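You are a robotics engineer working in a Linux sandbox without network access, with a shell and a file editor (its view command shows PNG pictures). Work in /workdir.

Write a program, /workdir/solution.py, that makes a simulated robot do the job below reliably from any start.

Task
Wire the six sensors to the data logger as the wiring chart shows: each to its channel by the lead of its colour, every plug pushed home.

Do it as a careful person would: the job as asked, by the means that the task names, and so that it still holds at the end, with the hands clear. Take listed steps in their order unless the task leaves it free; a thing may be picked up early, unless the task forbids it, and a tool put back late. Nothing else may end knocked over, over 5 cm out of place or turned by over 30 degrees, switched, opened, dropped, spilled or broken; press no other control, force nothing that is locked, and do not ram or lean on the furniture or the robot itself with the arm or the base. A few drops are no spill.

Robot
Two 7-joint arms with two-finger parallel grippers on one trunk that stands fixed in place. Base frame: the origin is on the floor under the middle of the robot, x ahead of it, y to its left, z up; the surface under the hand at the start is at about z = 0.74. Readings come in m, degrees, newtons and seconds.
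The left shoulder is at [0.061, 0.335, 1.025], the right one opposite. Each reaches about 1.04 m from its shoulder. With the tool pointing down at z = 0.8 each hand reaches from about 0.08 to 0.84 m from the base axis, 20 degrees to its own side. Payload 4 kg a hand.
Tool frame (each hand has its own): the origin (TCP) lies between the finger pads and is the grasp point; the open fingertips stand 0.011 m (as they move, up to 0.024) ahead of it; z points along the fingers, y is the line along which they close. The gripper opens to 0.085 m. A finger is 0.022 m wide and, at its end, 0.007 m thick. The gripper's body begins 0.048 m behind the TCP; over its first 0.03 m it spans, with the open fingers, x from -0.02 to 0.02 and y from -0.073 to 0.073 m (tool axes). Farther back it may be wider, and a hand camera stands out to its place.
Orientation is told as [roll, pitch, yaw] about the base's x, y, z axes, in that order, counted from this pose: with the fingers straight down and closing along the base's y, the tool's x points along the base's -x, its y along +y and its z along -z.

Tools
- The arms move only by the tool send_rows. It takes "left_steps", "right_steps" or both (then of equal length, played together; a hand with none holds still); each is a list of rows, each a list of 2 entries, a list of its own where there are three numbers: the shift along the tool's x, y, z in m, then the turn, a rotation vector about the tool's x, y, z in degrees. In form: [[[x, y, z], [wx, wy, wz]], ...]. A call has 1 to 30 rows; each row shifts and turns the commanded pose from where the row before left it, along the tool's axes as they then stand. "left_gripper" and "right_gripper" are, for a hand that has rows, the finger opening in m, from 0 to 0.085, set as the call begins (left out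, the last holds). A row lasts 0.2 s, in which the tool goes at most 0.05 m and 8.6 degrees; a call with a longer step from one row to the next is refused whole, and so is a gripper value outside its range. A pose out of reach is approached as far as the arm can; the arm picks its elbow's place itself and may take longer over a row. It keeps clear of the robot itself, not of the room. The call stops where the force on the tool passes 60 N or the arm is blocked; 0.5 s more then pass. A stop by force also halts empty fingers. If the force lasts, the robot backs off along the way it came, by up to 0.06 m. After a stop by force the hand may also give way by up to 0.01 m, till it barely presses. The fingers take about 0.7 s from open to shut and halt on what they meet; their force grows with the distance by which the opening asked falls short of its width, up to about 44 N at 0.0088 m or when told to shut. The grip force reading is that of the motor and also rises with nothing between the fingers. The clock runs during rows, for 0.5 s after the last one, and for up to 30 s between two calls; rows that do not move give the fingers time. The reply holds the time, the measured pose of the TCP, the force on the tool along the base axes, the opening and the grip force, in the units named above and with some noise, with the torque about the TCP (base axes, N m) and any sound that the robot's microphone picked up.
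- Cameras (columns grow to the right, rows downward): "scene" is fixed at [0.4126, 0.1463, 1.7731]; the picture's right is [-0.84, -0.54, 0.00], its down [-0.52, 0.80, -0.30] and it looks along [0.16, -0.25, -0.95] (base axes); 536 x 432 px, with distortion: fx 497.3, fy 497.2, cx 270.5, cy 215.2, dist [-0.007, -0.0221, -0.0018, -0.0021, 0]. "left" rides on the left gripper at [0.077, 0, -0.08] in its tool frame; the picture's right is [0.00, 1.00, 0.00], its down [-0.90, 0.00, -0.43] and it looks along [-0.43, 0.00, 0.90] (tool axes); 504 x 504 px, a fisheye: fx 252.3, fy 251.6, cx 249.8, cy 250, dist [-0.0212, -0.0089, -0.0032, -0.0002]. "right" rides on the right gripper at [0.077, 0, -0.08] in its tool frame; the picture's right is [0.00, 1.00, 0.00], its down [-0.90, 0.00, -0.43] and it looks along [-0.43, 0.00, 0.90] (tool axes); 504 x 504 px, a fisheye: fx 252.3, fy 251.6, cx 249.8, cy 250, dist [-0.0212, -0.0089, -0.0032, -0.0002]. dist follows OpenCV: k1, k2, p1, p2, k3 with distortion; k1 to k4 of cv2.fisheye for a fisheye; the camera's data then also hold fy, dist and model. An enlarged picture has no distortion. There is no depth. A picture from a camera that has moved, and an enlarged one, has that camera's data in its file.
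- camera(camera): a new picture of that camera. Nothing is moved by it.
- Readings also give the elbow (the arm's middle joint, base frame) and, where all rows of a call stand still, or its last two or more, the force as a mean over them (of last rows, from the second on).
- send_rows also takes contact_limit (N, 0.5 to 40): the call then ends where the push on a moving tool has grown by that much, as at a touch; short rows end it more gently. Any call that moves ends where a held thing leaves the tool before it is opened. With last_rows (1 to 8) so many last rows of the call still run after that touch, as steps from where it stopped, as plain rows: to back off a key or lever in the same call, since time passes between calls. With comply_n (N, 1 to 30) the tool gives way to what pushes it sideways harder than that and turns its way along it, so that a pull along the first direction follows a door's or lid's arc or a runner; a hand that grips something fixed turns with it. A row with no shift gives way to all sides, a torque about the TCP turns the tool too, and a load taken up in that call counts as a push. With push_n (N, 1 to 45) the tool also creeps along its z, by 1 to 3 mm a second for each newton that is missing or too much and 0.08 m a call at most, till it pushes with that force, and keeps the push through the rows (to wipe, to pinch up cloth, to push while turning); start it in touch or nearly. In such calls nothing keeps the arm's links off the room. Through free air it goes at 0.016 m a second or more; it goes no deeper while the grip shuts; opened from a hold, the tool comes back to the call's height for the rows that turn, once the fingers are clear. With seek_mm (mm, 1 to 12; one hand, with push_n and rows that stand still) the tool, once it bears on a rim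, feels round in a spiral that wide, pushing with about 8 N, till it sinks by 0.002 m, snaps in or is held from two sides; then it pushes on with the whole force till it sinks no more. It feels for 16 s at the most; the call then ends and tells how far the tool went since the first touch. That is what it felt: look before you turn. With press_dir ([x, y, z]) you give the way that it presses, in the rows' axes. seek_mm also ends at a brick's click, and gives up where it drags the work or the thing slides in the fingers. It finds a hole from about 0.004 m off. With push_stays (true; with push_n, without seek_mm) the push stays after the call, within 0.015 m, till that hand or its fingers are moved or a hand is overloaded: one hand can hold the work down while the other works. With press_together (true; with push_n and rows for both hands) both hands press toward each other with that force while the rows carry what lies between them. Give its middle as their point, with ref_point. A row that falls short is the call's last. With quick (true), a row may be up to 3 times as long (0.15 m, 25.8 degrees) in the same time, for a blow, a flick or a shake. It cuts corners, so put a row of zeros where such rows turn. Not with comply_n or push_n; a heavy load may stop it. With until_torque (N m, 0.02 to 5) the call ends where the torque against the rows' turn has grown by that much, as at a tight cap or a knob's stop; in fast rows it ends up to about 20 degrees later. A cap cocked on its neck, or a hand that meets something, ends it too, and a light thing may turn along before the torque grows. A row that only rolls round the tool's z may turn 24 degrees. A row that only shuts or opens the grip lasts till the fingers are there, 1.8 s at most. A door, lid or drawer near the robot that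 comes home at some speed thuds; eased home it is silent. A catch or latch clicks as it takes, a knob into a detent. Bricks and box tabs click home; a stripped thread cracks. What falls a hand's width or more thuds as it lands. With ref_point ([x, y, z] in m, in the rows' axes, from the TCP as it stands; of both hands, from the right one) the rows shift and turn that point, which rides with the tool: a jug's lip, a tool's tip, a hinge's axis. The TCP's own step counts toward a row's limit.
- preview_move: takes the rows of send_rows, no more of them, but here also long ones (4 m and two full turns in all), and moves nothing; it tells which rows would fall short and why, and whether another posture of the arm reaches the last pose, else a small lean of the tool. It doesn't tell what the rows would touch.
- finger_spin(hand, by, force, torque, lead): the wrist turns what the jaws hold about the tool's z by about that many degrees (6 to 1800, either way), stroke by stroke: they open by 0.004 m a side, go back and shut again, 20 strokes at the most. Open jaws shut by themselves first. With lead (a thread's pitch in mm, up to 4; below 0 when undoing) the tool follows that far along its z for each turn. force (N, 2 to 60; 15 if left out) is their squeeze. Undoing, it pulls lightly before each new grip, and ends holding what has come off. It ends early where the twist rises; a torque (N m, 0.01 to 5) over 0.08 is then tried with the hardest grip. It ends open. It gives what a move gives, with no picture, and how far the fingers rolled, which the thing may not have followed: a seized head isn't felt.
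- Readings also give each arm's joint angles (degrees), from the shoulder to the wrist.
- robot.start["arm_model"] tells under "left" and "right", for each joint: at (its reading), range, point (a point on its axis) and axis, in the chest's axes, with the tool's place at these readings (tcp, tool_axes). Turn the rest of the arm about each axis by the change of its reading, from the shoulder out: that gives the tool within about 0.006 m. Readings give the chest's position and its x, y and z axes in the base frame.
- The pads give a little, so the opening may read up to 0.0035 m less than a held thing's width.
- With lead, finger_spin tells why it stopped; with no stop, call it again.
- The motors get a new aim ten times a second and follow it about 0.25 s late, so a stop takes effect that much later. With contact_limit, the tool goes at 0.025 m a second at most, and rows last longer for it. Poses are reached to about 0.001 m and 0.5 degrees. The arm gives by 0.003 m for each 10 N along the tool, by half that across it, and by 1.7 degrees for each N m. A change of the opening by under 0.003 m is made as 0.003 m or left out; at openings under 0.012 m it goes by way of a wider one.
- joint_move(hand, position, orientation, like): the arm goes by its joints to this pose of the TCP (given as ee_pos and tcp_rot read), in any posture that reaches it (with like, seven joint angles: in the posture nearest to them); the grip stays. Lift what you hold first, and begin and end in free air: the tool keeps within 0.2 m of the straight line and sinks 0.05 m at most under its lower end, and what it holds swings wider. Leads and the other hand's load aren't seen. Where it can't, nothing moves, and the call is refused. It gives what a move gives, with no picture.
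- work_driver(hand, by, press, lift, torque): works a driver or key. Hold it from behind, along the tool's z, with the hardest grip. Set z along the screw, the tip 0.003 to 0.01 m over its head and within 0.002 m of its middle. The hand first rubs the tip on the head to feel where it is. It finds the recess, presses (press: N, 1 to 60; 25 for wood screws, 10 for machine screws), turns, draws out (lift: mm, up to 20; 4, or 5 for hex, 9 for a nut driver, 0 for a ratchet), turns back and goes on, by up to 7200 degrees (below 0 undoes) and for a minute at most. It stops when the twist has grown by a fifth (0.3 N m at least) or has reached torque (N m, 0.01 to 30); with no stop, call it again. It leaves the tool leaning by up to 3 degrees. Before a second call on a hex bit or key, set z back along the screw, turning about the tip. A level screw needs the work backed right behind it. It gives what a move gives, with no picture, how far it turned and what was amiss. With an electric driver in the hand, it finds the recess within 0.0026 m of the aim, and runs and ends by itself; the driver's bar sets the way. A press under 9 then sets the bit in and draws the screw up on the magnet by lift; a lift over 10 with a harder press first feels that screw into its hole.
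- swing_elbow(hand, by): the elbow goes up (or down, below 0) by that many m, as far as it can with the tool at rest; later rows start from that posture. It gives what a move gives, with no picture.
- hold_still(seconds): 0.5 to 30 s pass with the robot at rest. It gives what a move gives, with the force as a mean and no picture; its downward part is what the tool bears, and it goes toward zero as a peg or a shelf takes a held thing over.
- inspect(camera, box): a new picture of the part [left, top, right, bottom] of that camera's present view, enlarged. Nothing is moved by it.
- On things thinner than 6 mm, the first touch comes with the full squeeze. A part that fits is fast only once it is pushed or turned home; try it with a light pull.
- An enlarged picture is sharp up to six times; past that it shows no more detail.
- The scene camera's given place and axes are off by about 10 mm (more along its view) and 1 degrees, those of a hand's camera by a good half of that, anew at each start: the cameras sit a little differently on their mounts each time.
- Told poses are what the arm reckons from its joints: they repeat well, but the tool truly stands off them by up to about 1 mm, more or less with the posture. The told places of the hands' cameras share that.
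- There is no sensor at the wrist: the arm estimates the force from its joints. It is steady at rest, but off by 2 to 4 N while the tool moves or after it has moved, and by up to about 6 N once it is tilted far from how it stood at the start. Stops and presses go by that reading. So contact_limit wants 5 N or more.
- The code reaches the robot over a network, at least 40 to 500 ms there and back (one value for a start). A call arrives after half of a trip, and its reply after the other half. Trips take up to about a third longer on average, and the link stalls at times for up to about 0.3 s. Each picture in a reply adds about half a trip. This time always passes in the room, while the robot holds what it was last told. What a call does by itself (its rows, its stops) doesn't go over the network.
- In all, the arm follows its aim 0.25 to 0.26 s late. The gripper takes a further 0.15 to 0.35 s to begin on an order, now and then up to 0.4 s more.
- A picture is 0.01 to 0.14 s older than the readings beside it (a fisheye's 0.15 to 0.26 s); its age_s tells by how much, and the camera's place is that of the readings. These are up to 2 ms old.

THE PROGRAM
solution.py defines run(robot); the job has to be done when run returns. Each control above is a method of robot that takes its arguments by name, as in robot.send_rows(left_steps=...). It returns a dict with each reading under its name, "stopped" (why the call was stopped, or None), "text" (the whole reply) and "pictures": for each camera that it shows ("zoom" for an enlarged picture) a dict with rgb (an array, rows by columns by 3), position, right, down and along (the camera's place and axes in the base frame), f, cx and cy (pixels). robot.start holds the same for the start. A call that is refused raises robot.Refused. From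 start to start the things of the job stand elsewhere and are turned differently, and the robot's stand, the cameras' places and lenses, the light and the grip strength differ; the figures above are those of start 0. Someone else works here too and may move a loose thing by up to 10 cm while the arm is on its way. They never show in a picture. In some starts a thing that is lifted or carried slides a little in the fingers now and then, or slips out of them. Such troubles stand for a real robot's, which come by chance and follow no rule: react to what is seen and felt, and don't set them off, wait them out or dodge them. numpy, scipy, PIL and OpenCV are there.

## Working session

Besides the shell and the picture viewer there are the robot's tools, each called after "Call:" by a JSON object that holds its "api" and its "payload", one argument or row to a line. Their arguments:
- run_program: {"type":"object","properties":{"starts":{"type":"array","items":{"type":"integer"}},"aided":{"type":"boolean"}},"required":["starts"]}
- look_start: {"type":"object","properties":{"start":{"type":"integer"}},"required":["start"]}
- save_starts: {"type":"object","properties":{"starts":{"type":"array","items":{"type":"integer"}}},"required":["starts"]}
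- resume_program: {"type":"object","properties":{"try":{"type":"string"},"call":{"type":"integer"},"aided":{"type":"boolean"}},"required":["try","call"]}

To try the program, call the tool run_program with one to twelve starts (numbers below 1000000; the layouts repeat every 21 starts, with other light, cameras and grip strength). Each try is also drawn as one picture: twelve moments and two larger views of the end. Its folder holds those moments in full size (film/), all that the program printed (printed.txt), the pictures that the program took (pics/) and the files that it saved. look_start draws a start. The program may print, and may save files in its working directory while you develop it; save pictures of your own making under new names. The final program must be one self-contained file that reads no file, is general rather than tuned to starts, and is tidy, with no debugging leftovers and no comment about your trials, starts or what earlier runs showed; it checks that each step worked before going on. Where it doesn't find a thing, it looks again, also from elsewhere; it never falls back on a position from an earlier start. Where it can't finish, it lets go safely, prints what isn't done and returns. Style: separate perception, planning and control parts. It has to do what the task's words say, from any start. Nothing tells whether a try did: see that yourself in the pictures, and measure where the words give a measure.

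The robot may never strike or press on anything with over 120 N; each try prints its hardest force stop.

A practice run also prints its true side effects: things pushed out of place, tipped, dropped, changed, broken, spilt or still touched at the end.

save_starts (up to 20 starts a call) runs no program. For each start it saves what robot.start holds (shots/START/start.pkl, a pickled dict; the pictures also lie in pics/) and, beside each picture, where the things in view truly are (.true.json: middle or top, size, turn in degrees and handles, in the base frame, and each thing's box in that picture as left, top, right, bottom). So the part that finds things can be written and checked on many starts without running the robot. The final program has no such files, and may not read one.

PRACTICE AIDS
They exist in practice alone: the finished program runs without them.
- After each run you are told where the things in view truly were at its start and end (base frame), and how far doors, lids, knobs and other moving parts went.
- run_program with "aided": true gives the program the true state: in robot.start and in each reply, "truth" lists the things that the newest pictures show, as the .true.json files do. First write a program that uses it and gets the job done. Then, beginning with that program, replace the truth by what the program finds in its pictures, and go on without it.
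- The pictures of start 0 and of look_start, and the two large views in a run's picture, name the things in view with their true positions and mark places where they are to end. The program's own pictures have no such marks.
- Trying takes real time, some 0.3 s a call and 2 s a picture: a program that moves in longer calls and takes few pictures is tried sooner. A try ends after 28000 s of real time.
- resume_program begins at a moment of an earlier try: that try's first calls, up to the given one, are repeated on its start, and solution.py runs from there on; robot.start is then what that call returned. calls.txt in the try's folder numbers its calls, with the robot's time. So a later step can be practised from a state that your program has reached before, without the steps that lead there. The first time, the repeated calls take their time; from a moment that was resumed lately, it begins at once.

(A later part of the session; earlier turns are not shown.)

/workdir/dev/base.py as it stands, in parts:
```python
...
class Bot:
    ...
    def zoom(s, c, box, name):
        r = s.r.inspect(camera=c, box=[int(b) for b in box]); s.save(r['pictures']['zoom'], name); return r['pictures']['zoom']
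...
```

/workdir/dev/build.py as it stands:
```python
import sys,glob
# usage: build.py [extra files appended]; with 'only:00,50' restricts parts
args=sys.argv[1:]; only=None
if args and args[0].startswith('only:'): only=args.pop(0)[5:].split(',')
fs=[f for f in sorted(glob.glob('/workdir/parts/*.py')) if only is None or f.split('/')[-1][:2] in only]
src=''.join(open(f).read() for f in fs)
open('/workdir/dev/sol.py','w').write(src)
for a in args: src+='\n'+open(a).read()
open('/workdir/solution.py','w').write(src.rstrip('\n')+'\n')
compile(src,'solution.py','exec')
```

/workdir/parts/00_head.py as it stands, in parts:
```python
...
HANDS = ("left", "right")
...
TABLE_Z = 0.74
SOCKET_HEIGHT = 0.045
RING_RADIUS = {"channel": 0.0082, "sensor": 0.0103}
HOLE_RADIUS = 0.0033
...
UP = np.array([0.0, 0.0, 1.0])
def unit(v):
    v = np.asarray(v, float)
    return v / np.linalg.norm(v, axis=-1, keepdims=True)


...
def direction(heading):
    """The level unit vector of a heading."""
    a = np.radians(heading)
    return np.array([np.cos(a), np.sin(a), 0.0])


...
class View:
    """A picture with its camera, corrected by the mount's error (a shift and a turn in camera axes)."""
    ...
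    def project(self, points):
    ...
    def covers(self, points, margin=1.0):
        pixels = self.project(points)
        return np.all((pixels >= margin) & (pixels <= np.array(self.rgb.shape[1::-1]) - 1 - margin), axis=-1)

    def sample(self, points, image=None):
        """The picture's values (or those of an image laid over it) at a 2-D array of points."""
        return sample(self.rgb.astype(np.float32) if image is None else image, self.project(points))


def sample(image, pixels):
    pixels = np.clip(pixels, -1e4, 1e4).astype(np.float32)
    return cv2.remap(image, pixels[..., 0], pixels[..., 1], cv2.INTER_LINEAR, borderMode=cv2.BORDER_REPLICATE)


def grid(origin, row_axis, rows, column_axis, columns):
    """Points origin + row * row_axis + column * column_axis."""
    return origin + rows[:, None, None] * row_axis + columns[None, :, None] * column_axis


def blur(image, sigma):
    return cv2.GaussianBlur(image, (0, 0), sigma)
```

View /workdir/tmp/a.png

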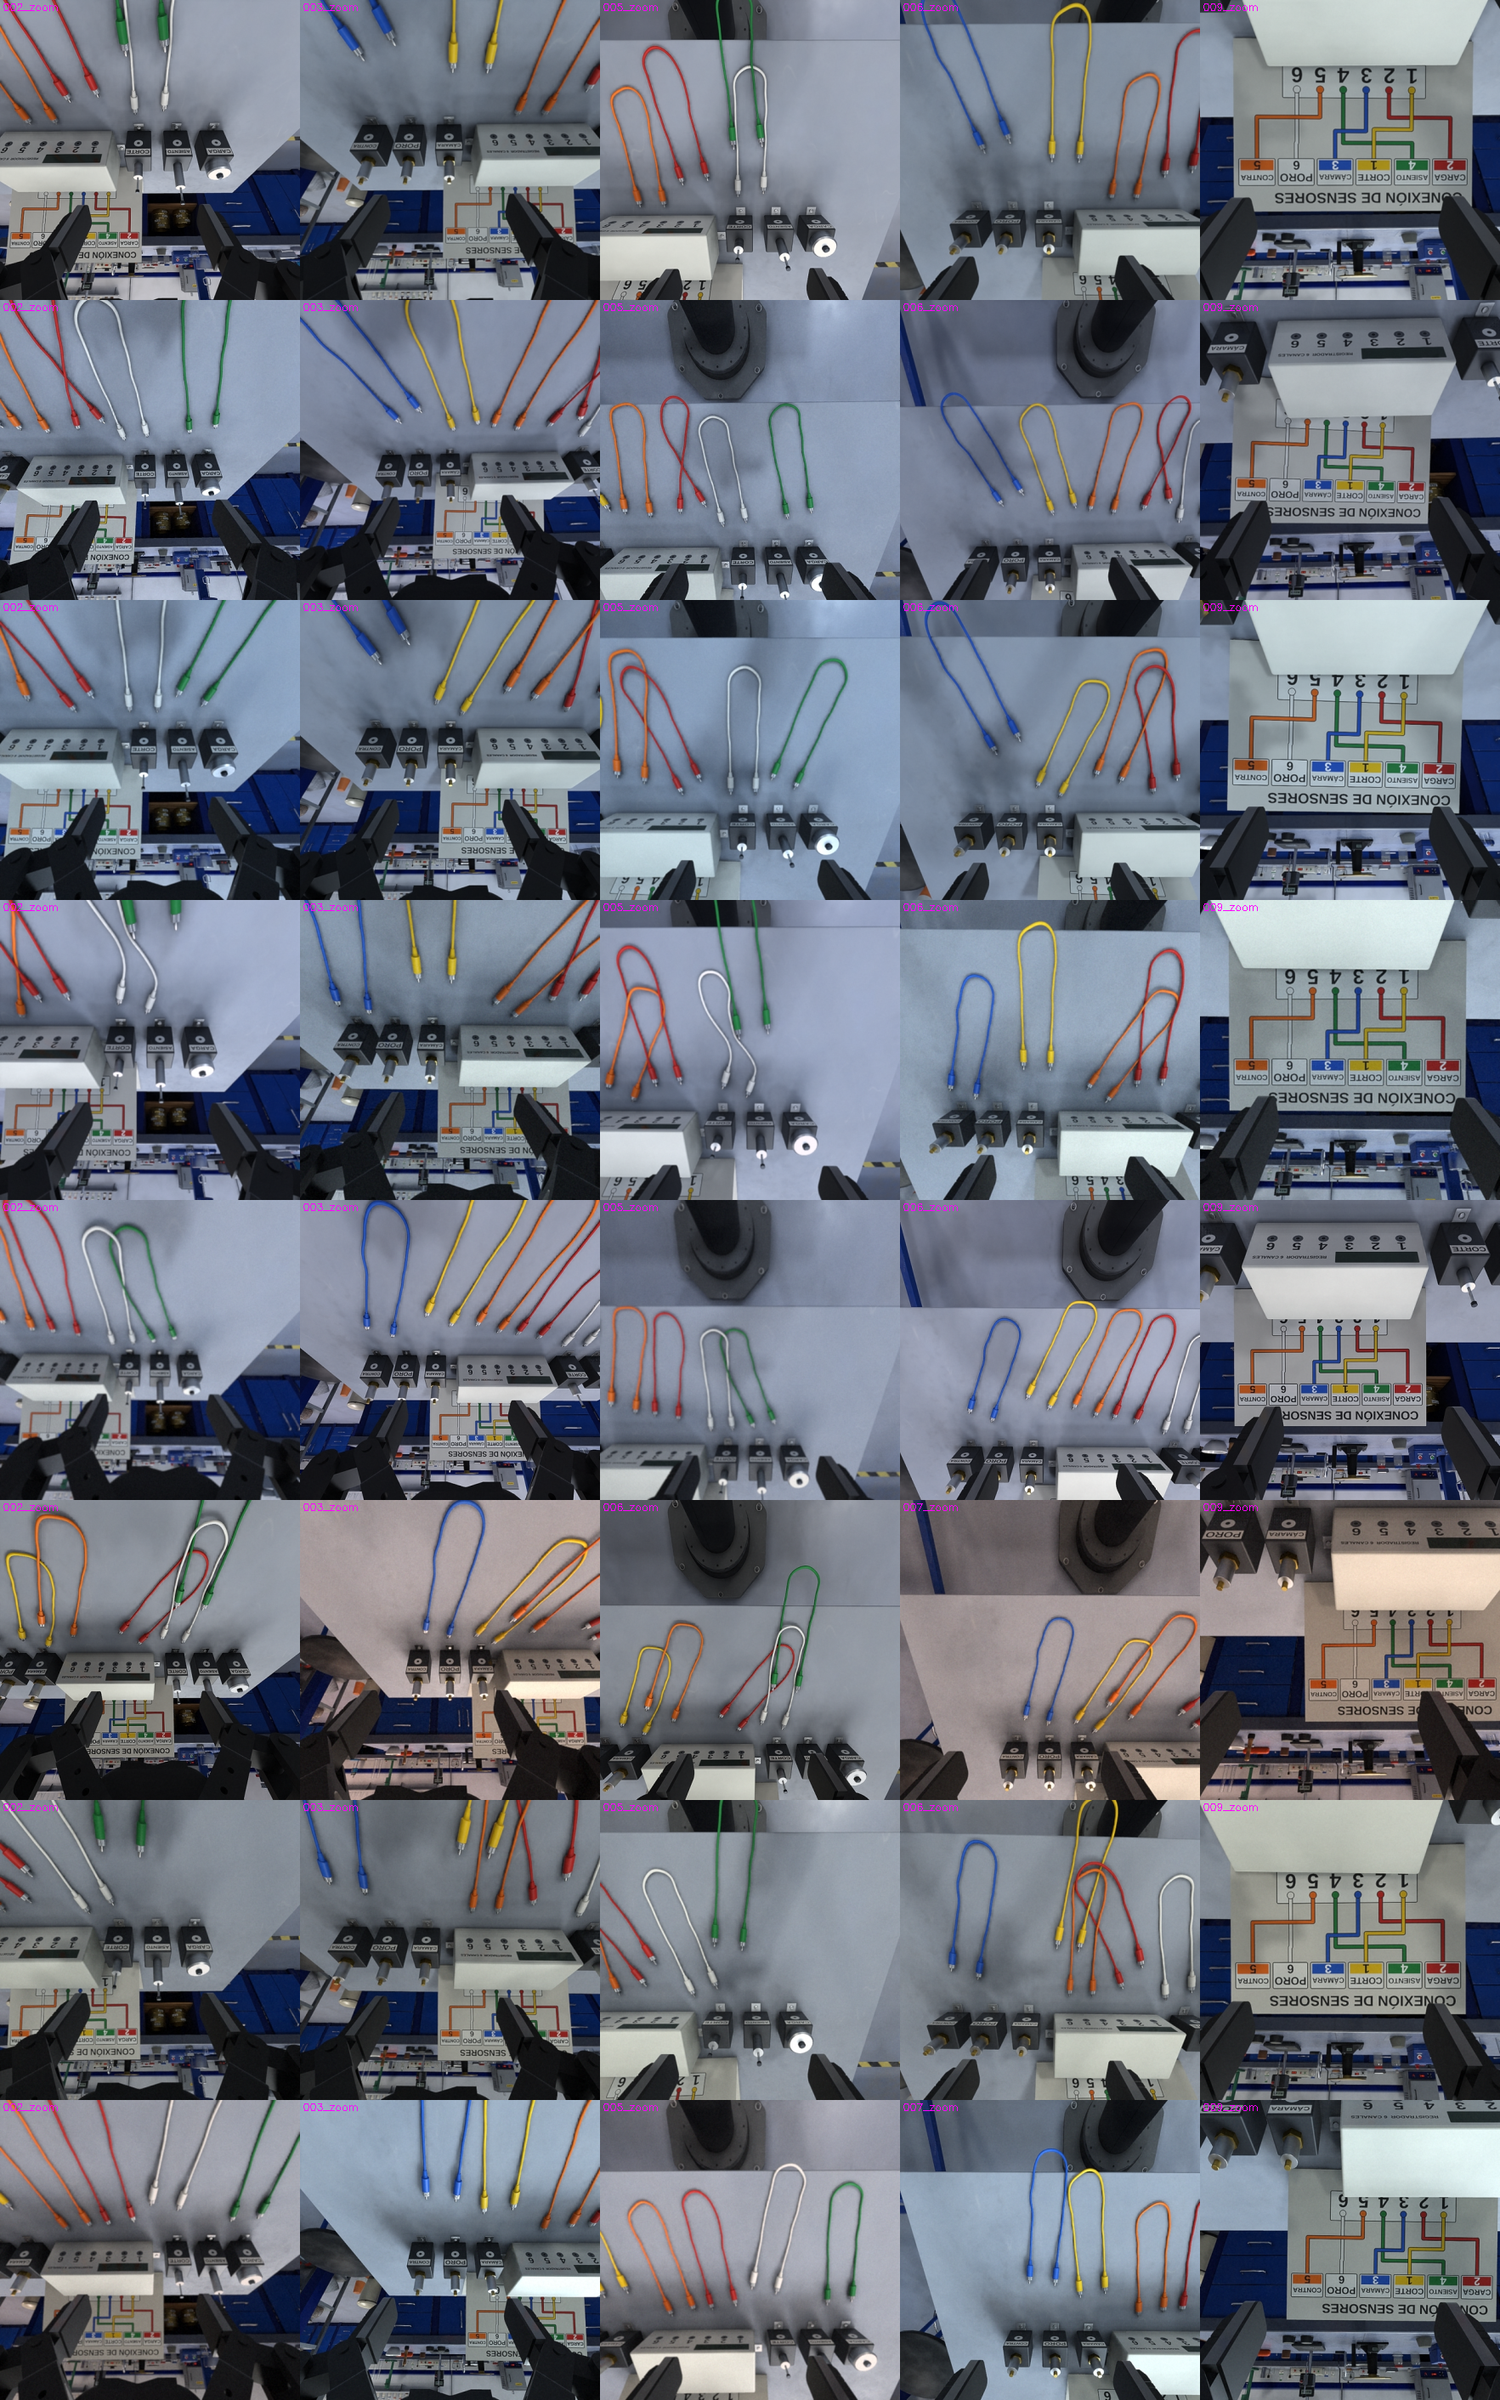

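```bash
cd /workdir; cat > parts/10_sockets.py <<'EOF'

# =============================================================================
# Perception: sockets and camera calibration
# =============================================================================

@dataclass(eq=False)
class Socket:
    kind: str
    position: np.ndarray
    colour: str = ""
    label: np.ndarray = None


@dataclass
class Row:
    """The sockets from left to right, and the common plane of their faces."""
    sockets: list
    centre: np.ndarray
    heading: float

    @property
    def inward(self):
        return direction(self.heading)

    @property
    def leftward(self):
        return direction(self.heading + 90.0)

    @property
    def table_z(self):
        return self.centre[2] - SOCKET_HEIGHT

    def of_kind(self, kind):
        return [s for s in self.sockets if s.kind == kind]

    def of_colour(self, colour):
        return [s for s in self.sockets if s.colour == colour]

    def point(self, out, left, height=0.0):
        """The point so far in front of the faces, left of the logger's middle and above the table."""
        return self.centre - out * self.inward + left * self.leftward + (height - SOCKET_HEIGHT) * UP

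    def out(self, points):
        return (self.centre - points) @ self.inward

    def left(self, points):
        return (points - self.centre) @ self.leftward


def grey_of(view, sigma=0.7):
    return blur(view.rgb.astype(np.float32).mean(axis=2), sigma)


def ring_template(kind):
    """Sample offsets on a socket's face, and the brightness expected at them."""
    outer = RING_RADIUS[kind]
    levels = (0.0, 1.0, 0.0) if kind == "sensor" else (0.0, 0.3, 1.0)
    circles = [(0.001, 6, levels[0]), ((HOLE_RADIUS + outer) / 2, 12, levels[1]),
               (outer - 0.0015, 12, levels[1]), (outer + 0.002, 12, levels[2]), (outer + 0.005, 12, levels[2])]
    offsets, values = [], []
    for radius, count, level in circles:
        for angle in np.arange(count) * 2 * np.pi / count:
            under_digit = kind == "channel" and radius > outer and np.sin(angle) > 0.7
            if not under_digit:
                offsets.append([0.0, radius * np.cos(angle), radius * np.sin(angle)])
                values.append(level)
    return np.array(offsets), unit(np.array(values) - np.mean(values))


def find_rings(view, x_range, y_range):
    """Socket rings that stand in one line across the picture, as (kind, position) pairs."""
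    step = 0.001
    points = grid(UP * (TABLE_Z + SOCKET_HEIGHT), np.eye(3)[0], np.arange(*x_range, step),
                  np.eye(3)[1], np.arange(*y_range, step))
    grey, seen = grey_of(view), view.covers(points, margin=8)
    found = []
    for kind in RING_RADIUS:
        offsets, expected = ring_template(kind)
        values = np.stack([view.sample(points + offset, grey) for offset in offsets], axis=-1)
        values -= values.mean(axis=-1, keepdims=True)
        score = seen * (values @ expected) / np.sqrt((values ** 2).sum(axis=-1) + 4.0 * len(expected))
        peaks = (score == ndimage.maximum_filter(score, 21)) & (score > 0.72)
        found += [(score[i, j], kind, points[i, j]) for i, j in zip(*np.nonzero(peaks))]
    best, best_support = [], 0.0
    for (_, _, a), (_, _, b) in itertools.combinations(found, 2):
        if abs(b[0] - a[0]) < 0.1 * abs(b[1] - a[1]):
            normal = np.cross(unit(b - a), UP)
            line = [ring for ring in found if abs((ring[2] - a) @ normal) < 0.004]
            support = sum(ring[0] - 0.65 for ring in line)
            if support > best_support:
                best, best_support = line, support
    return [(kind, position) for _, kind, position in best]


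def fit_circle(view, centre, inward, radius, sign, reach, skip_top=False):
    """Fit a circular edge on a face (brighter outside for sign 1). Returns its centre, radius and support."""
    angles = np.arange(60) * 2 * np.pi / 60
    if skip_top:
        angles = angles[np.sin(angles) < 0.75]
    spokes = np.outer(np.cos(angles), np.cross(UP, inward)) + np.outer(np.sin(angles), UP)
    grey, count = grey_of(view), len(angles)
    design = np.column_stack([np.cos(angles), np.sin(angles), np.ones(count)])
    for span in (reach, reach / 2, reach / 2):
        offsets = np.linspace(-span, span, 61)
        profiles = view.sample(centre + spokes[:, None] * (radius + offsets)[None, :, None], grey)
        slopes = sign * ndimage.gaussian_filter1d(profiles, 0.0002 / (offsets[1] - offsets[0]), axis=1, order=1)
        peak = slopes.argmax(axis=1)
        strength = slopes[np.arange(count), peak]
        usable = (peak > 0) & (peak < 60) & (strength > 0.25 * np.percentile(strength, 60))
        if usable.sum() < count // 4:
            return centre, radius, 0.0
        fit = least_squares(lambda v: (design @ v - offsets[peak] * 1000)[usable],
                            np.zeros(3), loss="soft_l1", f_scale=0.1)
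        fit = least_squares(lambda v: (design @ v - offsets[peak] * 1000)[usable], fit.x, loss="cauchy", f_scale=0.1)
        centre = centre + (fit.x[0] * np.cross(UP, inward) + fit.x[1] * UP) / 1000
        radius += fit.x[2] / 1000
    return centre, radius, float((np.abs(fit.fun) < 0.3).sum() / count)


def fit_ring(view, kind, centre, inward, reach=0.0025):
    return fit_circle(view, centre, inward, RING_RADIUS[kind], -1.0 if kind == "sensor" else 1.0, reach,
                      skip_top=kind == "channel")


@dataclass
class Sighting:
    """One ring in one picture."""
    hand: str
    view: View
    kind: str
    position: np.ndarray


def sight_rings(hand, view, x_range, y_range):
    sightings = []
    for kind, position in find_rings(view, x_range, y_range):
        centre, radius, support = fit_ring(view, kind, position, direction(0.0))
        if support > 0.7 and abs(radius / RING_RADIUS[kind] - 1) < 0.15:
            sightings.append(Sighting(hand, view, kind, centre))
    return sightings


def group_sightings(sightings):
    """The sightings of each socket, from left to right. Rings seen only once are left out."""
    groups = []
    for sighting in sorted(sightings, key=lambda s: -s.position[1]):
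        if groups and groups[-1][-1].position[1] - sighting.position[1] < 0.014:
            groups[-1].append(sighting)
        else:
            groups.append([sighting])
    return [group for group in groups if len(group) > 1]


def adjust_row(groups):
    """Solve for the row of sockets and both cameras' mount errors. Returns the row, those errors and the misfit."""
    seen = [(i, s, s.view.project(s.position)) for i, group in enumerate(groups) for s in group]
    rough = np.array([np.mean([s.position for s in group], axis=0) for group in groups])

    def unpack(v):
        errors = dict(zip(HANDS, v[:12].reshape(2, 6)))
        x, slope, z = v[12:15]
        return errors, np.column_stack([x + slope * v[15:], v[15:], np.full(len(groups), z)])

    def misfit(v):
        errors, places = unpack(v)
        out = []
        for i, sighting, pixel in seen:
            view = View(sighting.view.picture, errors[sighting.hand])
            metres_per_pixel = np.linalg.norm(places[i] - view.position) / view.focal[0]
            out.append((view.project(places[i]) - pixel) * metres_per_pixel / 0.0005)
        priors = [v[:12] / np.tile([0.005] * 3 + [0.01] * 3, 2), [(v[14] - TABLE_Z - SOCKET_HEIGHT) / 0.002]]
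        return np.concatenate(out + priors)

    start = np.concatenate([np.zeros(12), [rough[:, 0].mean(), 0.0, TABLE_Z + SOCKET_HEIGHT], rough[:, 1]])
    fit = least_squares(misfit, start, x_scale=0.001, loss="soft_l1")
    errors, places = unpack(fit.x)
    kinds = [max(RING_RADIUS, key=[s.kind for s in group].count) for group in groups]
    sockets = [Socket(kind, place) for kind, place in zip(kinds, places)]
    channels = [s.position for s in sockets if s.kind == "channel"]
    row = Row(sockets, np.mean(channels or places, axis=0), -float(np.degrees(np.arctan(fit.x[13]))))
    return row, errors, 0.0005 * float(np.sqrt(np.mean(fit.fun[:2 * len(seen)] ** 2)))

EOF
cat > dev/io_.py <<'EOF'
import json,glob,cv2,numpy as np,pickle,sys,os
sys.path.insert(0,'/workdir/dev')
np.set_printoptions(suppress=True,precision=4,linewidth=160)
def load(png):
    d=json.load(open(png[:-4]+'.json'))
    for k in ('position','right','down','along','dist'):
        if k in d: d[k]=np.array(d[k])
    d['rgb']=cv2.imread(png)[:,:,::-1].copy(); return d
def zooms(run): return sorted(glob.glob(f'/workdir/runs/{run}/pics/*zoom.png'))
def mont(ims,cols,out='/workdir/tmp/a.png',sc=1.0,rgb=True):
    ims=[np.clip(i,0,255).astype(np.uint8) for i in ims]
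    ims=[np.dstack([i]*3) if i.ndim==2 else i for i in ims]
    if sc!=1: ims=[cv2.resize(i,None,fx=sc,fy=sc,interpolation=cv2.INTER_AREA if sc<1 else cv2.INTER_CUBIC) for i in ims]
    h=max(i.shape[0] for i in ims); w=max(i.shape[1] for i in ims); rows=(len(ims)+cols-1)//cols
    M=np.zeros((rows*h,cols*w,3),np.uint8)
    for k,i in enumerate(ims): M[k//cols*h:k//cols*h+i.shape[0],k%cols*w:k%cols*w+i.shape[1]]=i
    cv2.imwrite(out,M[:,:,::-1] if rgb else M)
EOF
python3 dev/build.py only:00,10,50; cat > /tmp/t.py <<'EOF'
import sys; sys.path.insert(0,'/workdir/dev')
from io_ import *; from sol import *; import time
for s in (1,7,8,10,12,14,15,16):
    for f,y in zip(zooms(f'011_start{s}')[:2],(0.14,-0.28)):
        t=time.time(); r=find_rings(View(load(f)),(0.5,0.82),(y-0.35,y+0.35))
        print(s,round(time.time()-t,1),' '.join(f'{k[0]}({p[0]:.3f},{p[1]:.3f})' for k,p in sorted(r,key=lambda a:-a[1][1])))
EOF
python3 /tmp/t.py
```

```text
1 1.2 s(0.614,0.297) s(0.615,0.205) s(0.615,0.114) c(0.616,0.011) c(0.616,-0.030) c(0.616,-0.071) c(0.616,-0.111) c(0.617,-0.154) c(0.617,-0.195)
1 1.1 c(0.591,0.015) c(0.591,-0.024) c(0.591,-0.064) c(0.592,-0.103) c(0.592,-0.143) c(0.592,-0.183) s(0.593,-0.282) s(0.593,-0.372) s(0.594,-0.463)
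7 1.1 c(0.599,0.466) c(0.598,0.424) s(0.600,0.244) s(0.600,0.155) s(0.600,0.065) c(0.602,0.020) c(0.601,-0.036) c(0.601,-0.076) c(0.601,-0.116) c(0.601,-0.157) c(0.601,-0.195)
7 1.1 c(0.608,-0.035) c(0.607,-0.076) c(0.606,-0.116) c(0.606,-0.156) c(0.605,-0.196) c(0.605,-0.236) s(0.603,-0.336) s(0.602,-0.425) s(0.601,-0.515)
8 1.1 s(0.649,0.387) s(0.650,0.300) s(0.651,0.211) c(0.651,0.112) c(0.652,0.073) c(0.652,0.033) c(0.652,-0.007) c(0.653,-0.047) c(0.653,-0.086) s(0.654,-0.188)
8 1.0 c(0.656,0.045) c(0.656,0.004) c(0.655,-0.037) c(0.655,-0.077) s(0.654,-0.178) s(0.653,-0.268) s(0.653,-0.357)
10 1.1 s(0.708,0.308) s(0.710,0.216) s(0.711,0.124) c(0.712,0.021) c(0.713,-0.020) c(0.714,-0.062) c(0.714,-0.103) c(0.715,-0.145) c(0.716,-0.187)
10 1.0 c(0.691,0.005) c(0.693,-0.032) c(0.694,-0.070) c(0.695,-0.108) c(0.697,-0.146) c(0.698,-0.184) s(0.701,-0.281) s(0.704,-0.370) s(0.707,-0.459)
12 1.1 s(0.605,0.305) s(0.606,0.216) s(0.606,0.127) c(0.607,0.027) c(0.607,-0.012) c(0.608,-0.052) c(0.608,-0.092) c(0.608,-0.132) c(0.608,-0.172)
12 1.0 c(0.607,0.018) c(0.606,-0.023) c(0.607,-0.061) c(0.606,-0.102) c(0.606,-0.142) c(0.606,-0.181) s(0.606,-0.280) s(0.605,-0.369) s(0.605,-0.458)
14 1.1 c(0.598,0.438) s(0.602,0.255) s(0.601,0.162) s(0.601,0.070) c(0.600,-0.031) c(0.600,-0.071) c(0.600,-0.112) c(0.600,-0.153) c(0.597,-0.188)
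14 1.0 c(0.600,-0.023) c(0.599,-0.063) c(0.598,-0.104) c(0.598,-0.143) c(0.597,-0.183) c(0.597,-0.223) s(0.595,-0.321) s(0.594,-0.410) s(0.593,-0.497)
15 1.1 s(0.705,0.256) s(0.704,0.168) s(0.704,0.080) c(0.703,-0.017) c(0.702,-0.055) c(0.702,-0.093) c(0.702,-0.132) c(0.702,-0.171) c(0.701,-0.208)
15 1.0 c(0.711,-0.023) c(0.710,-0.064) c(0.710,-0.103) c(0.710,-0.143) c(0.710,-0.183) c(0.709,-0.223) s(0.708,-0.322) s(0.708,-0.411) s(0.707,-0.499)
16 1.0 s(0.699,0.387) s(0.699,0.301) s(0.699,0.215) c(0.700,0.119) c(0.700,0.080) c(0.700,0.041) c(0.700,0.003) c(0.701,-0.037) c(0.701,-0.075) s(0.701,-0.173)
16 1.0 c(0.684,0.061) c(0.684,0.022) c(0.684,-0.017) c(0.684,-0.056) c(0.684,-0.095) s(0.684,-0.193) s(0.684,-0.280) s(0.684,-0.368)
```

```bash
cd /workdir && ls -la . dev parts && nproc && free -g
```

```text
.:
total 60
drwxr-xr-x  9 agent agent  4096 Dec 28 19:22 .
drwxr-xr-x 22 root  root   4096 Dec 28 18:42 ..
drwxr-xr-x  2 agent agent  4096 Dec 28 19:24 dev
drwxr-xr-x  2 agent agent  4096 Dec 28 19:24 parts
drwxr-xr-x  2 agent agent  4096 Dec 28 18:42 pics
drwxr-xr-x 19 agent agent  4096 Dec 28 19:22 runs
drwxr-xr-x 22 agent agent  4096 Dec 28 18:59 shots
-rw-r--r--  1 agent agent 18932 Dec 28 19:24 solution.py
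drwxr-xr-x  3 agent agent  4096 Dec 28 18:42 start0
drwxr-xr-x  2 agent agent  4096 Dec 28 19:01 tmp

dev:
total 56
drwxr-xr-x 2 agent agent  4096 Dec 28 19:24 .
drwxr-xr-x 9 agent agent  4096 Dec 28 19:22 ..
-rw-r--r-- 1 agent agent  4594 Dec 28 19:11 base.py
-rw-r--r-- 1 agent agent   518 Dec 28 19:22 build.py
-rw-r--r-- 1 agent agent  2032 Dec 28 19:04 cal0.py
-rw-r--r-- 1 agent agent  1012 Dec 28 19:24 io_.py
-rw-r--r-- 1 agent agent   674 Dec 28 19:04 mont.py
-rw-r--r-- 1 agent agent 18933 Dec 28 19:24 sol.py
-rw-r--r-- 1 agent agent   847 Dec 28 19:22 t_survey.py

parts:
total 32
drwxr-xr-x 2 agent agent 4096 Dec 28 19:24 .
drwxr-xr-x 9 agent agent 4096 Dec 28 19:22 ..
-rw-r--r-- 1 agent agent 6529 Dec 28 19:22 00_head.py
-rw-r--r-- 1 agent agent 8012 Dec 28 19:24 10_sockets.py
-rw-r--r-- 1 agent agent 4392 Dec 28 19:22 50_control.py
2
               total        used        free      shared  buff/cache   available
Mem:               3           0           3           0           0           3
Swap:              0           0           0
```

```bash
cd /workdir && cat parts/00_head.py parts/10_sockets.py
```

```text
"""Wire six sensors to a data logger, as the wiring chart behind it shows.

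The program surveys the sockets (which also calibrates the hand cameras), reads
the chart, and then repeats: map the table, choose a move, take a plug, measure
how it sits in the fingers and push it home. It ends by checking every socket.

Parts: geometry, perception, planning, control, and the job that ties them together.
Lengths are in metres and angles in degrees, in the base frame unless said otherwise.
"""
import itertools
from dataclasses import dataclass, field, replace

import cv2
import numpy as np
from scipy import ndimage
from scipy.optimize import least_squares, linear_sum_assignment, minimize
from scipy.spatial import cKDTree
from scipy.spatial.transform import Rotation

HANDS = ("left", "right")
SIDE = {"left": 1.0, "right": -1.0}
OTHER = {"left": "right", "right": "left"}
COLOURS = ("red", "orange", "yellow", "green", "blue", "white")

# The bench and its sockets.
TABLE_Z = 0.74
SOCKET_HEIGHT = 0.045
RING_RADIUS = {"channel": 0.0082, "sensor": 0.0103}
HOLE_RADIUS = 0.0033

# A plug, along its axis from the middle of its coloured body.
PLUG_RADIUS = 0.007
PLUG_TIP = 0.030
PLUG_COLLAR = 0.021
PLUG_BODY = 0.013
PLUG_TAIL = -0.024
CABLE_RADIUS = 0.002
CABLE_LENGTH = 0.43

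# The hand, in its tool frame.
FINGERTIP = 0.024
FINGER_HALF_WIDTH = 0.011
FINGER_THICKNESS = 0.007
CAMERA_MOUNT = np.array([0.077, 0.0, -0.08])
CAMERA_AXES = np.array([[0.0, 1.0, 0.0], [-0.902, 0.0, -0.4317], [-0.4317, 0.0, 0.902]]).T


# =============================================================================
# Geometry
# =============================================================================

TOOL_DOWN = np.diag([-1.0, 1.0, -1.0])
UP = np.array([0.0, 0.0, 1.0])


def unit(v):
    v = np.asarray(v, float)
    return v / np.linalg.norm(v, axis=-1, keepdims=True)


def wrap(angle):
    return (angle + 180.0) % 360.0 - 180.0


def direction(heading):
    """The level unit vector of a heading."""
    a = np.radians(heading)
    return np.array([np.cos(a), np.sin(a), 0.0])


def heading_of(v):
    return float(np.degrees(np.arctan2(v[1], v[0])))


@dataclass
class Pose:
    """A tool pose. From pointing down it is pitched, rolled about the forward axis, then yawed."""
    position: np.ndarray
    yaw: float = 0.0
    pitch: float = 0.0
    roll: float = 0.0

    def __post_init__(self):
        self.position = np.array(self.position, float)

    @property
    def axes(self):
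        return Rotation.from_euler("ZXY", [self.yaw, self.roll, self.pitch], degrees=True).as_matrix() @ TOOL_DOWN

    @classmethod
    def from_axes(cls, position, axes, near_yaw=0.0):
        yaw, roll, pitch = Rotation.from_matrix(axes @ TOOL_DOWN).as_euler("ZXY", degrees=True)
        return cls(position, near_yaw + wrap(yaw - near_yaw), pitch, roll)

    @classmethod
    def placing(cls, tool_point, at, yaw=0.0, pitch=0.0, roll=0.0):
        """The pose that puts a point of the tool at a place."""
        pose = cls(at, yaw, pitch, roll)
        return pose.shifted(-pose.axes @ tool_point)

    def shifted(self, by):
        return replace(self, position=self.position + by)

    def at_height(self, z):
        return self.shifted(UP * (z - self.position[2]))

    def to_base(self, points):
        return np.asarray(points) @ self.axes.T + self.position

    def to_tool(self, points):
        return (np.asarray(points) - self.position) @ self.axes

    def angle_to(self, other):
        return float(np.linalg.norm([other.yaw - self.yaw, other.pitch - self.pitch, other.roll - self.roll]))

    def towards(self, other, part):
        return Pose(self.position + part * (other.position - self.position),
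                    self.yaw + part * (other.yaw - self.yaw),
                    self.pitch + part * (other.pitch - self.pitch),
                    self.roll + part * (other.roll - self.roll))


class View:
    """A picture with its camera, corrected by the mount's error (a shift and a turn in camera axes)."""

    def __init__(self, picture, mount_error=np.zeros(6)):
        self.picture = picture
        self.rgb = picture["rgb"]
        told = np.stack([picture["right"], picture["down"], picture["along"]], axis=1)
        self.position = picture["position"] + told @ mount_error[:3]
        self.axes = told @ Rotation.from_rotvec(mount_error[3:]).as_matrix()
        self.focal = np.array([picture["f"], picture.get("fy", picture["f"])])
        self.centre = np.array([picture["cx"], picture["cy"]])
        self.fisheye = picture["dist"] if picture.get("model") == "fisheye" else None

    def project(self, points):
        local = (np.asarray(points) - self.position) @ self.axes
        if self.fisheye is None:
            return local[..., :2] / np.maximum(local[..., 2:], 1e-6) * self.focal + self.centre
        off_axis = np.maximum(np.linalg.norm(local[..., :2], axis=-1, keepdims=True), 1e-9)
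        angle = np.arctan2(off_axis, local[..., 2:])
        bent = angle * (1 + sum(k * angle ** (2 * i + 2) for i, k in enumerate(self.fisheye)))
        return local[..., :2] / off_axis * bent * self.focal + self.centre

    def rays(self, pixels):
        """Unit rays through the pixels of an enlarged (undistorted) picture."""
        flat = (np.asarray(pixels, float) - self.centre) / self.focal
        return unit(np.concatenate([flat, np.ones_like(flat[..., :1])], axis=-1) @ self.axes.T)

    def on_plane(self, pixels, point, normal):
        rays = self.rays(pixels)
        return self.position + rays * (np.dot(point - self.position, normal) / (rays @ normal))[..., None]

    def covers(self, points, margin=1.0):
        pixels = self.project(points)
        return np.all((pixels >= margin) & (pixels <= np.array(self.rgb.shape[1::-1]) - 1 - margin), axis=-1)

    def sample(self, points, image=None):
        """The picture's values (or those of an image laid over it) at a 2-D array of points."""
        return sample(self.rgb.astype(np.float32) if image is None else image, self.project(points))


def sample(image, pixels):
    pixels = np.clip(pixels, -1e4, 1e4).astype(np.float32)
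    return cv2.remap(image, pixels[..., 0], pixels[..., 1], cv2.INTER_LINEAR, borderMode=cv2.BORDER_REPLICATE)


def grid(origin, row_axis, rows, column_axis, columns):
    """Points origin + row * row_axis + column * column_axis."""
    return origin + rows[:, None, None] * row_axis + columns[None, :, None] * column_axis


def blur(image, sigma):
    return cv2.GaussianBlur(image, (0, 0), sigma)


# =============================================================================
# Perception: sockets and camera calibration
# =============================================================================

@dataclass(eq=False)
class Socket:
    kind: str
    position: np.ndarray
    colour: str = ""
    label: np.ndarray = None


@dataclass
class Row:
    """The sockets from left to right, and the common plane of their faces."""
    sockets: list
    centre: np.ndarray
    heading: float

    @property
    def inward(self):
        return direction(self.heading)

    @property
    def leftward(self):
        return direction(self.heading + 90.0)

    @property
    def table_z(self):
        return self.centre[2] - SOCKET_HEIGHT

    def of_kind(self, kind):
        return [s for s in self.sockets if s.kind == kind]

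    def of_colour(self, colour):
        return [s for s in self.sockets if s.colour == colour]

    def point(self, out, left, height=0.0):
        """The point so far in front of the faces, left of the logger's middle and above the table."""
        return self.centre - out * self.inward + left * self.leftward + (height - SOCKET_HEIGHT) * UP

    def out(self, points):
        return (self.centre - points) @ self.inward

    def left(self, points):
        return (points - self.centre) @ self.leftward


def grey_of(view, sigma=0.7):
    return blur(view.rgb.astype(np.float32).mean(axis=2), sigma)


def ring_template(kind):
    """Sample offsets on a socket's face, and the brightness expected at them."""
    outer = RING_RADIUS[kind]
    levels = (0.0, 1.0, 0.0) if kind == "sensor" else (0.0, 0.3, 1.0)
    circles = [(0.001, 6, levels[0]), ((HOLE_RADIUS + outer) / 2, 12, levels[1]),
               (outer - 0.0015, 12, levels[1]), (outer + 0.002, 12, levels[2]), (outer + 0.005, 12, levels[2])]
    offsets, values = [], []
    for radius, count, level in circles:
        for angle in np.arange(count) * 2 * np.pi / count:
            under_digit = kind == "channel" and radius > outer and np.sin(angle) > 0.7
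            if not under_digit:
                offsets.append([0.0, radius * np.cos(angle), radius * np.sin(angle)])
                values.append(level)
    return np.array(offsets), unit(np.array(values) - np.mean(values))


def find_rings(view, x_range, y_range):
    """Socket rings that stand in one line across the picture, as (kind, position) pairs."""
    step = 0.001
    points = grid(UP * (TABLE_Z + SOCKET_HEIGHT), np.eye(3)[0], np.arange(*x_range, step),
                  np.eye(3)[1], np.arange(*y_range, step))
    grey, seen = grey_of(view), view.covers(points, margin=8)
    found = []
    for kind in RING_RADIUS:
        offsets, expected = ring_template(kind)
        values = np.stack([view.sample(points + offset, grey) for offset in offsets], axis=-1)
        values -= values.mean(axis=-1, keepdims=True)
        score = seen * (values @ expected) / np.sqrt((values ** 2).sum(axis=-1) + 4.0 * len(expected))
        peaks = (score == ndimage.maximum_filter(score, 21)) & (score > 0.72)
        found += [(score[i, j], kind, points[i, j]) for i, j in zip(*np.nonzero(peaks))]
    best, best_support = [], 0.0
    for (_, _, a), (_, _, b) in itertools.combinations(found, 2):
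        if abs(b[0] - a[0]) < 0.1 * abs(b[1] - a[1]):
            normal = np.cross(unit(b - a), UP)
            line = [ring for ring in found if abs((ring[2] - a) @ normal) < 0.004]
            support = sum(ring[0] - 0.65 for ring in line)
            if support > best_support:
                best, best_support = line, support
    return [(kind, position) for _, kind, position in best]


def fit_circle(view, centre, inward, radius, sign, reach, skip_top=False):
    """Fit a circular edge on a face (brighter outside for sign 1). Returns its centre, radius and support."""
    angles = np.arange(60) * 2 * np.pi / 60
    if skip_top:
        angles = angles[np.sin(angles) < 0.75]
    spokes = np.outer(np.cos(angles), np.cross(UP, inward)) + np.outer(np.sin(angles), UP)
    grey, count = grey_of(view), len(angles)
    design = np.column_stack([np.cos(angles), np.sin(angles), np.ones(count)])
    for span in (reach, reach / 2, reach / 2):
        offsets = np.linspace(-span, span, 61)
        profiles = view.sample(centre + spokes[:, None] * (radius + offsets)[None, :, None], grey)
        slopes = sign * ndimage.gaussian_filter1d(profiles, 0.0002 / (offsets[1] - offsets[0]), axis=1, order=1)
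        peak = slopes.argmax(axis=1)
        strength = slopes[np.arange(count), peak]
        usable = (peak > 0) & (peak < 60) & (strength > 0.25 * np.percentile(strength, 60))
        if usable.sum() < count // 4:
            return centre, radius, 0.0
        fit = least_squares(lambda v: (design @ v - offsets[peak] * 1000)[usable],
                            np.zeros(3), loss="soft_l1", f_scale=0.1)
        fit = least_squares(lambda v: (design @ v - offsets[peak] * 1000)[usable], fit.x, loss="cauchy", f_scale=0.1)
        centre = centre + (fit.x[0] * np.cross(UP, inward) + fit.x[1] * UP) / 1000
        radius += fit.x[2] / 1000
    return centre, radius, float((np.abs(fit.fun) < 0.3).sum() / count)


def fit_ring(view, kind, centre, inward, reach=0.0025):
    return fit_circle(view, centre, inward, RING_RADIUS[kind], -1.0 if kind == "sensor" else 1.0, reach,
                      skip_top=kind == "channel")


@dataclass
class Sighting:
    """One ring in one picture."""
    hand: str
    view: View
    kind: str
    position: np.ndarray


def sight_rings(hand, view, x_range, y_range):
    sightings = []
    for kind, position in find_rings(view, x_range, y_range):
        centre, radius, support = fit_ring(view, kind, position, direction(0.0))
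        if support > 0.7 and abs(radius / RING_RADIUS[kind] - 1) < 0.15:
            sightings.append(Sighting(hand, view, kind, centre))
    return sightings


def group_sightings(sightings):
    """The sightings of each socket, from left to right. Rings seen only once are left out."""
    groups = []
    for sighting in sorted(sightings, key=lambda s: -s.position[1]):
        if groups and groups[-1][-1].position[1] - sighting.position[1] < 0.014:
            groups[-1].append(sighting)
        else:
            groups.append([sighting])
    return [group for group in groups if len(group) > 1]


def adjust_row(groups):
    """Solve for the row of sockets and both cameras' mount errors. Returns the row, those errors and the misfit."""
    seen = [(i, s, s.view.project(s.position)) for i, group in enumerate(groups) for s in group]
    rough = np.array([np.mean([s.position for s in group], axis=0) for group in groups])

    def unpack(v):
        errors = dict(zip(HANDS, v[:12].reshape(2, 6)))
        x, slope, z = v[12:15]
        return errors, np.column_stack([x + slope * v[15:], v[15:], np.full(len(groups), z)])

    def misfit(v):
        errors, places = unpack(v)
        out = []
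        for i, sighting, pixel in seen:
            view = View(sighting.view.picture, errors[sighting.hand])
            metres_per_pixel = np.linalg.norm(places[i] - view.position) / view.focal[0]
            out.append((view.project(places[i]) - pixel) * metres_per_pixel / 0.0005)
        priors = [v[:12] / np.tile([0.005] * 3 + [0.01] * 3, 2), [(v[14] - TABLE_Z - SOCKET_HEIGHT) / 0.002]]
        return np.concatenate(out + priors)

    start = np.concatenate([np.zeros(12), [rough[:, 0].mean(), 0.0, TABLE_Z + SOCKET_HEIGHT], rough[:, 1]])
    fit = least_squares(misfit, start, x_scale=0.001, loss="soft_l1")
    errors, places = unpack(fit.x)
    kinds = [max(RING_RADIUS, key=[s.kind for s in group].count) for group in groups]
    sockets = [Socket(kind, place) for kind, place in zip(kinds, places)]
    channels = [s.position for s in sockets if s.kind == "channel"]
    row = Row(sockets, np.mean(channels or places, axis=0), -float(np.degrees(np.arctan(fit.x[13]))))
    return row, errors, 0.0005 * float(np.sqrt(np.mean(fit.fun[:2 * len(seen)] ** 2)))
```

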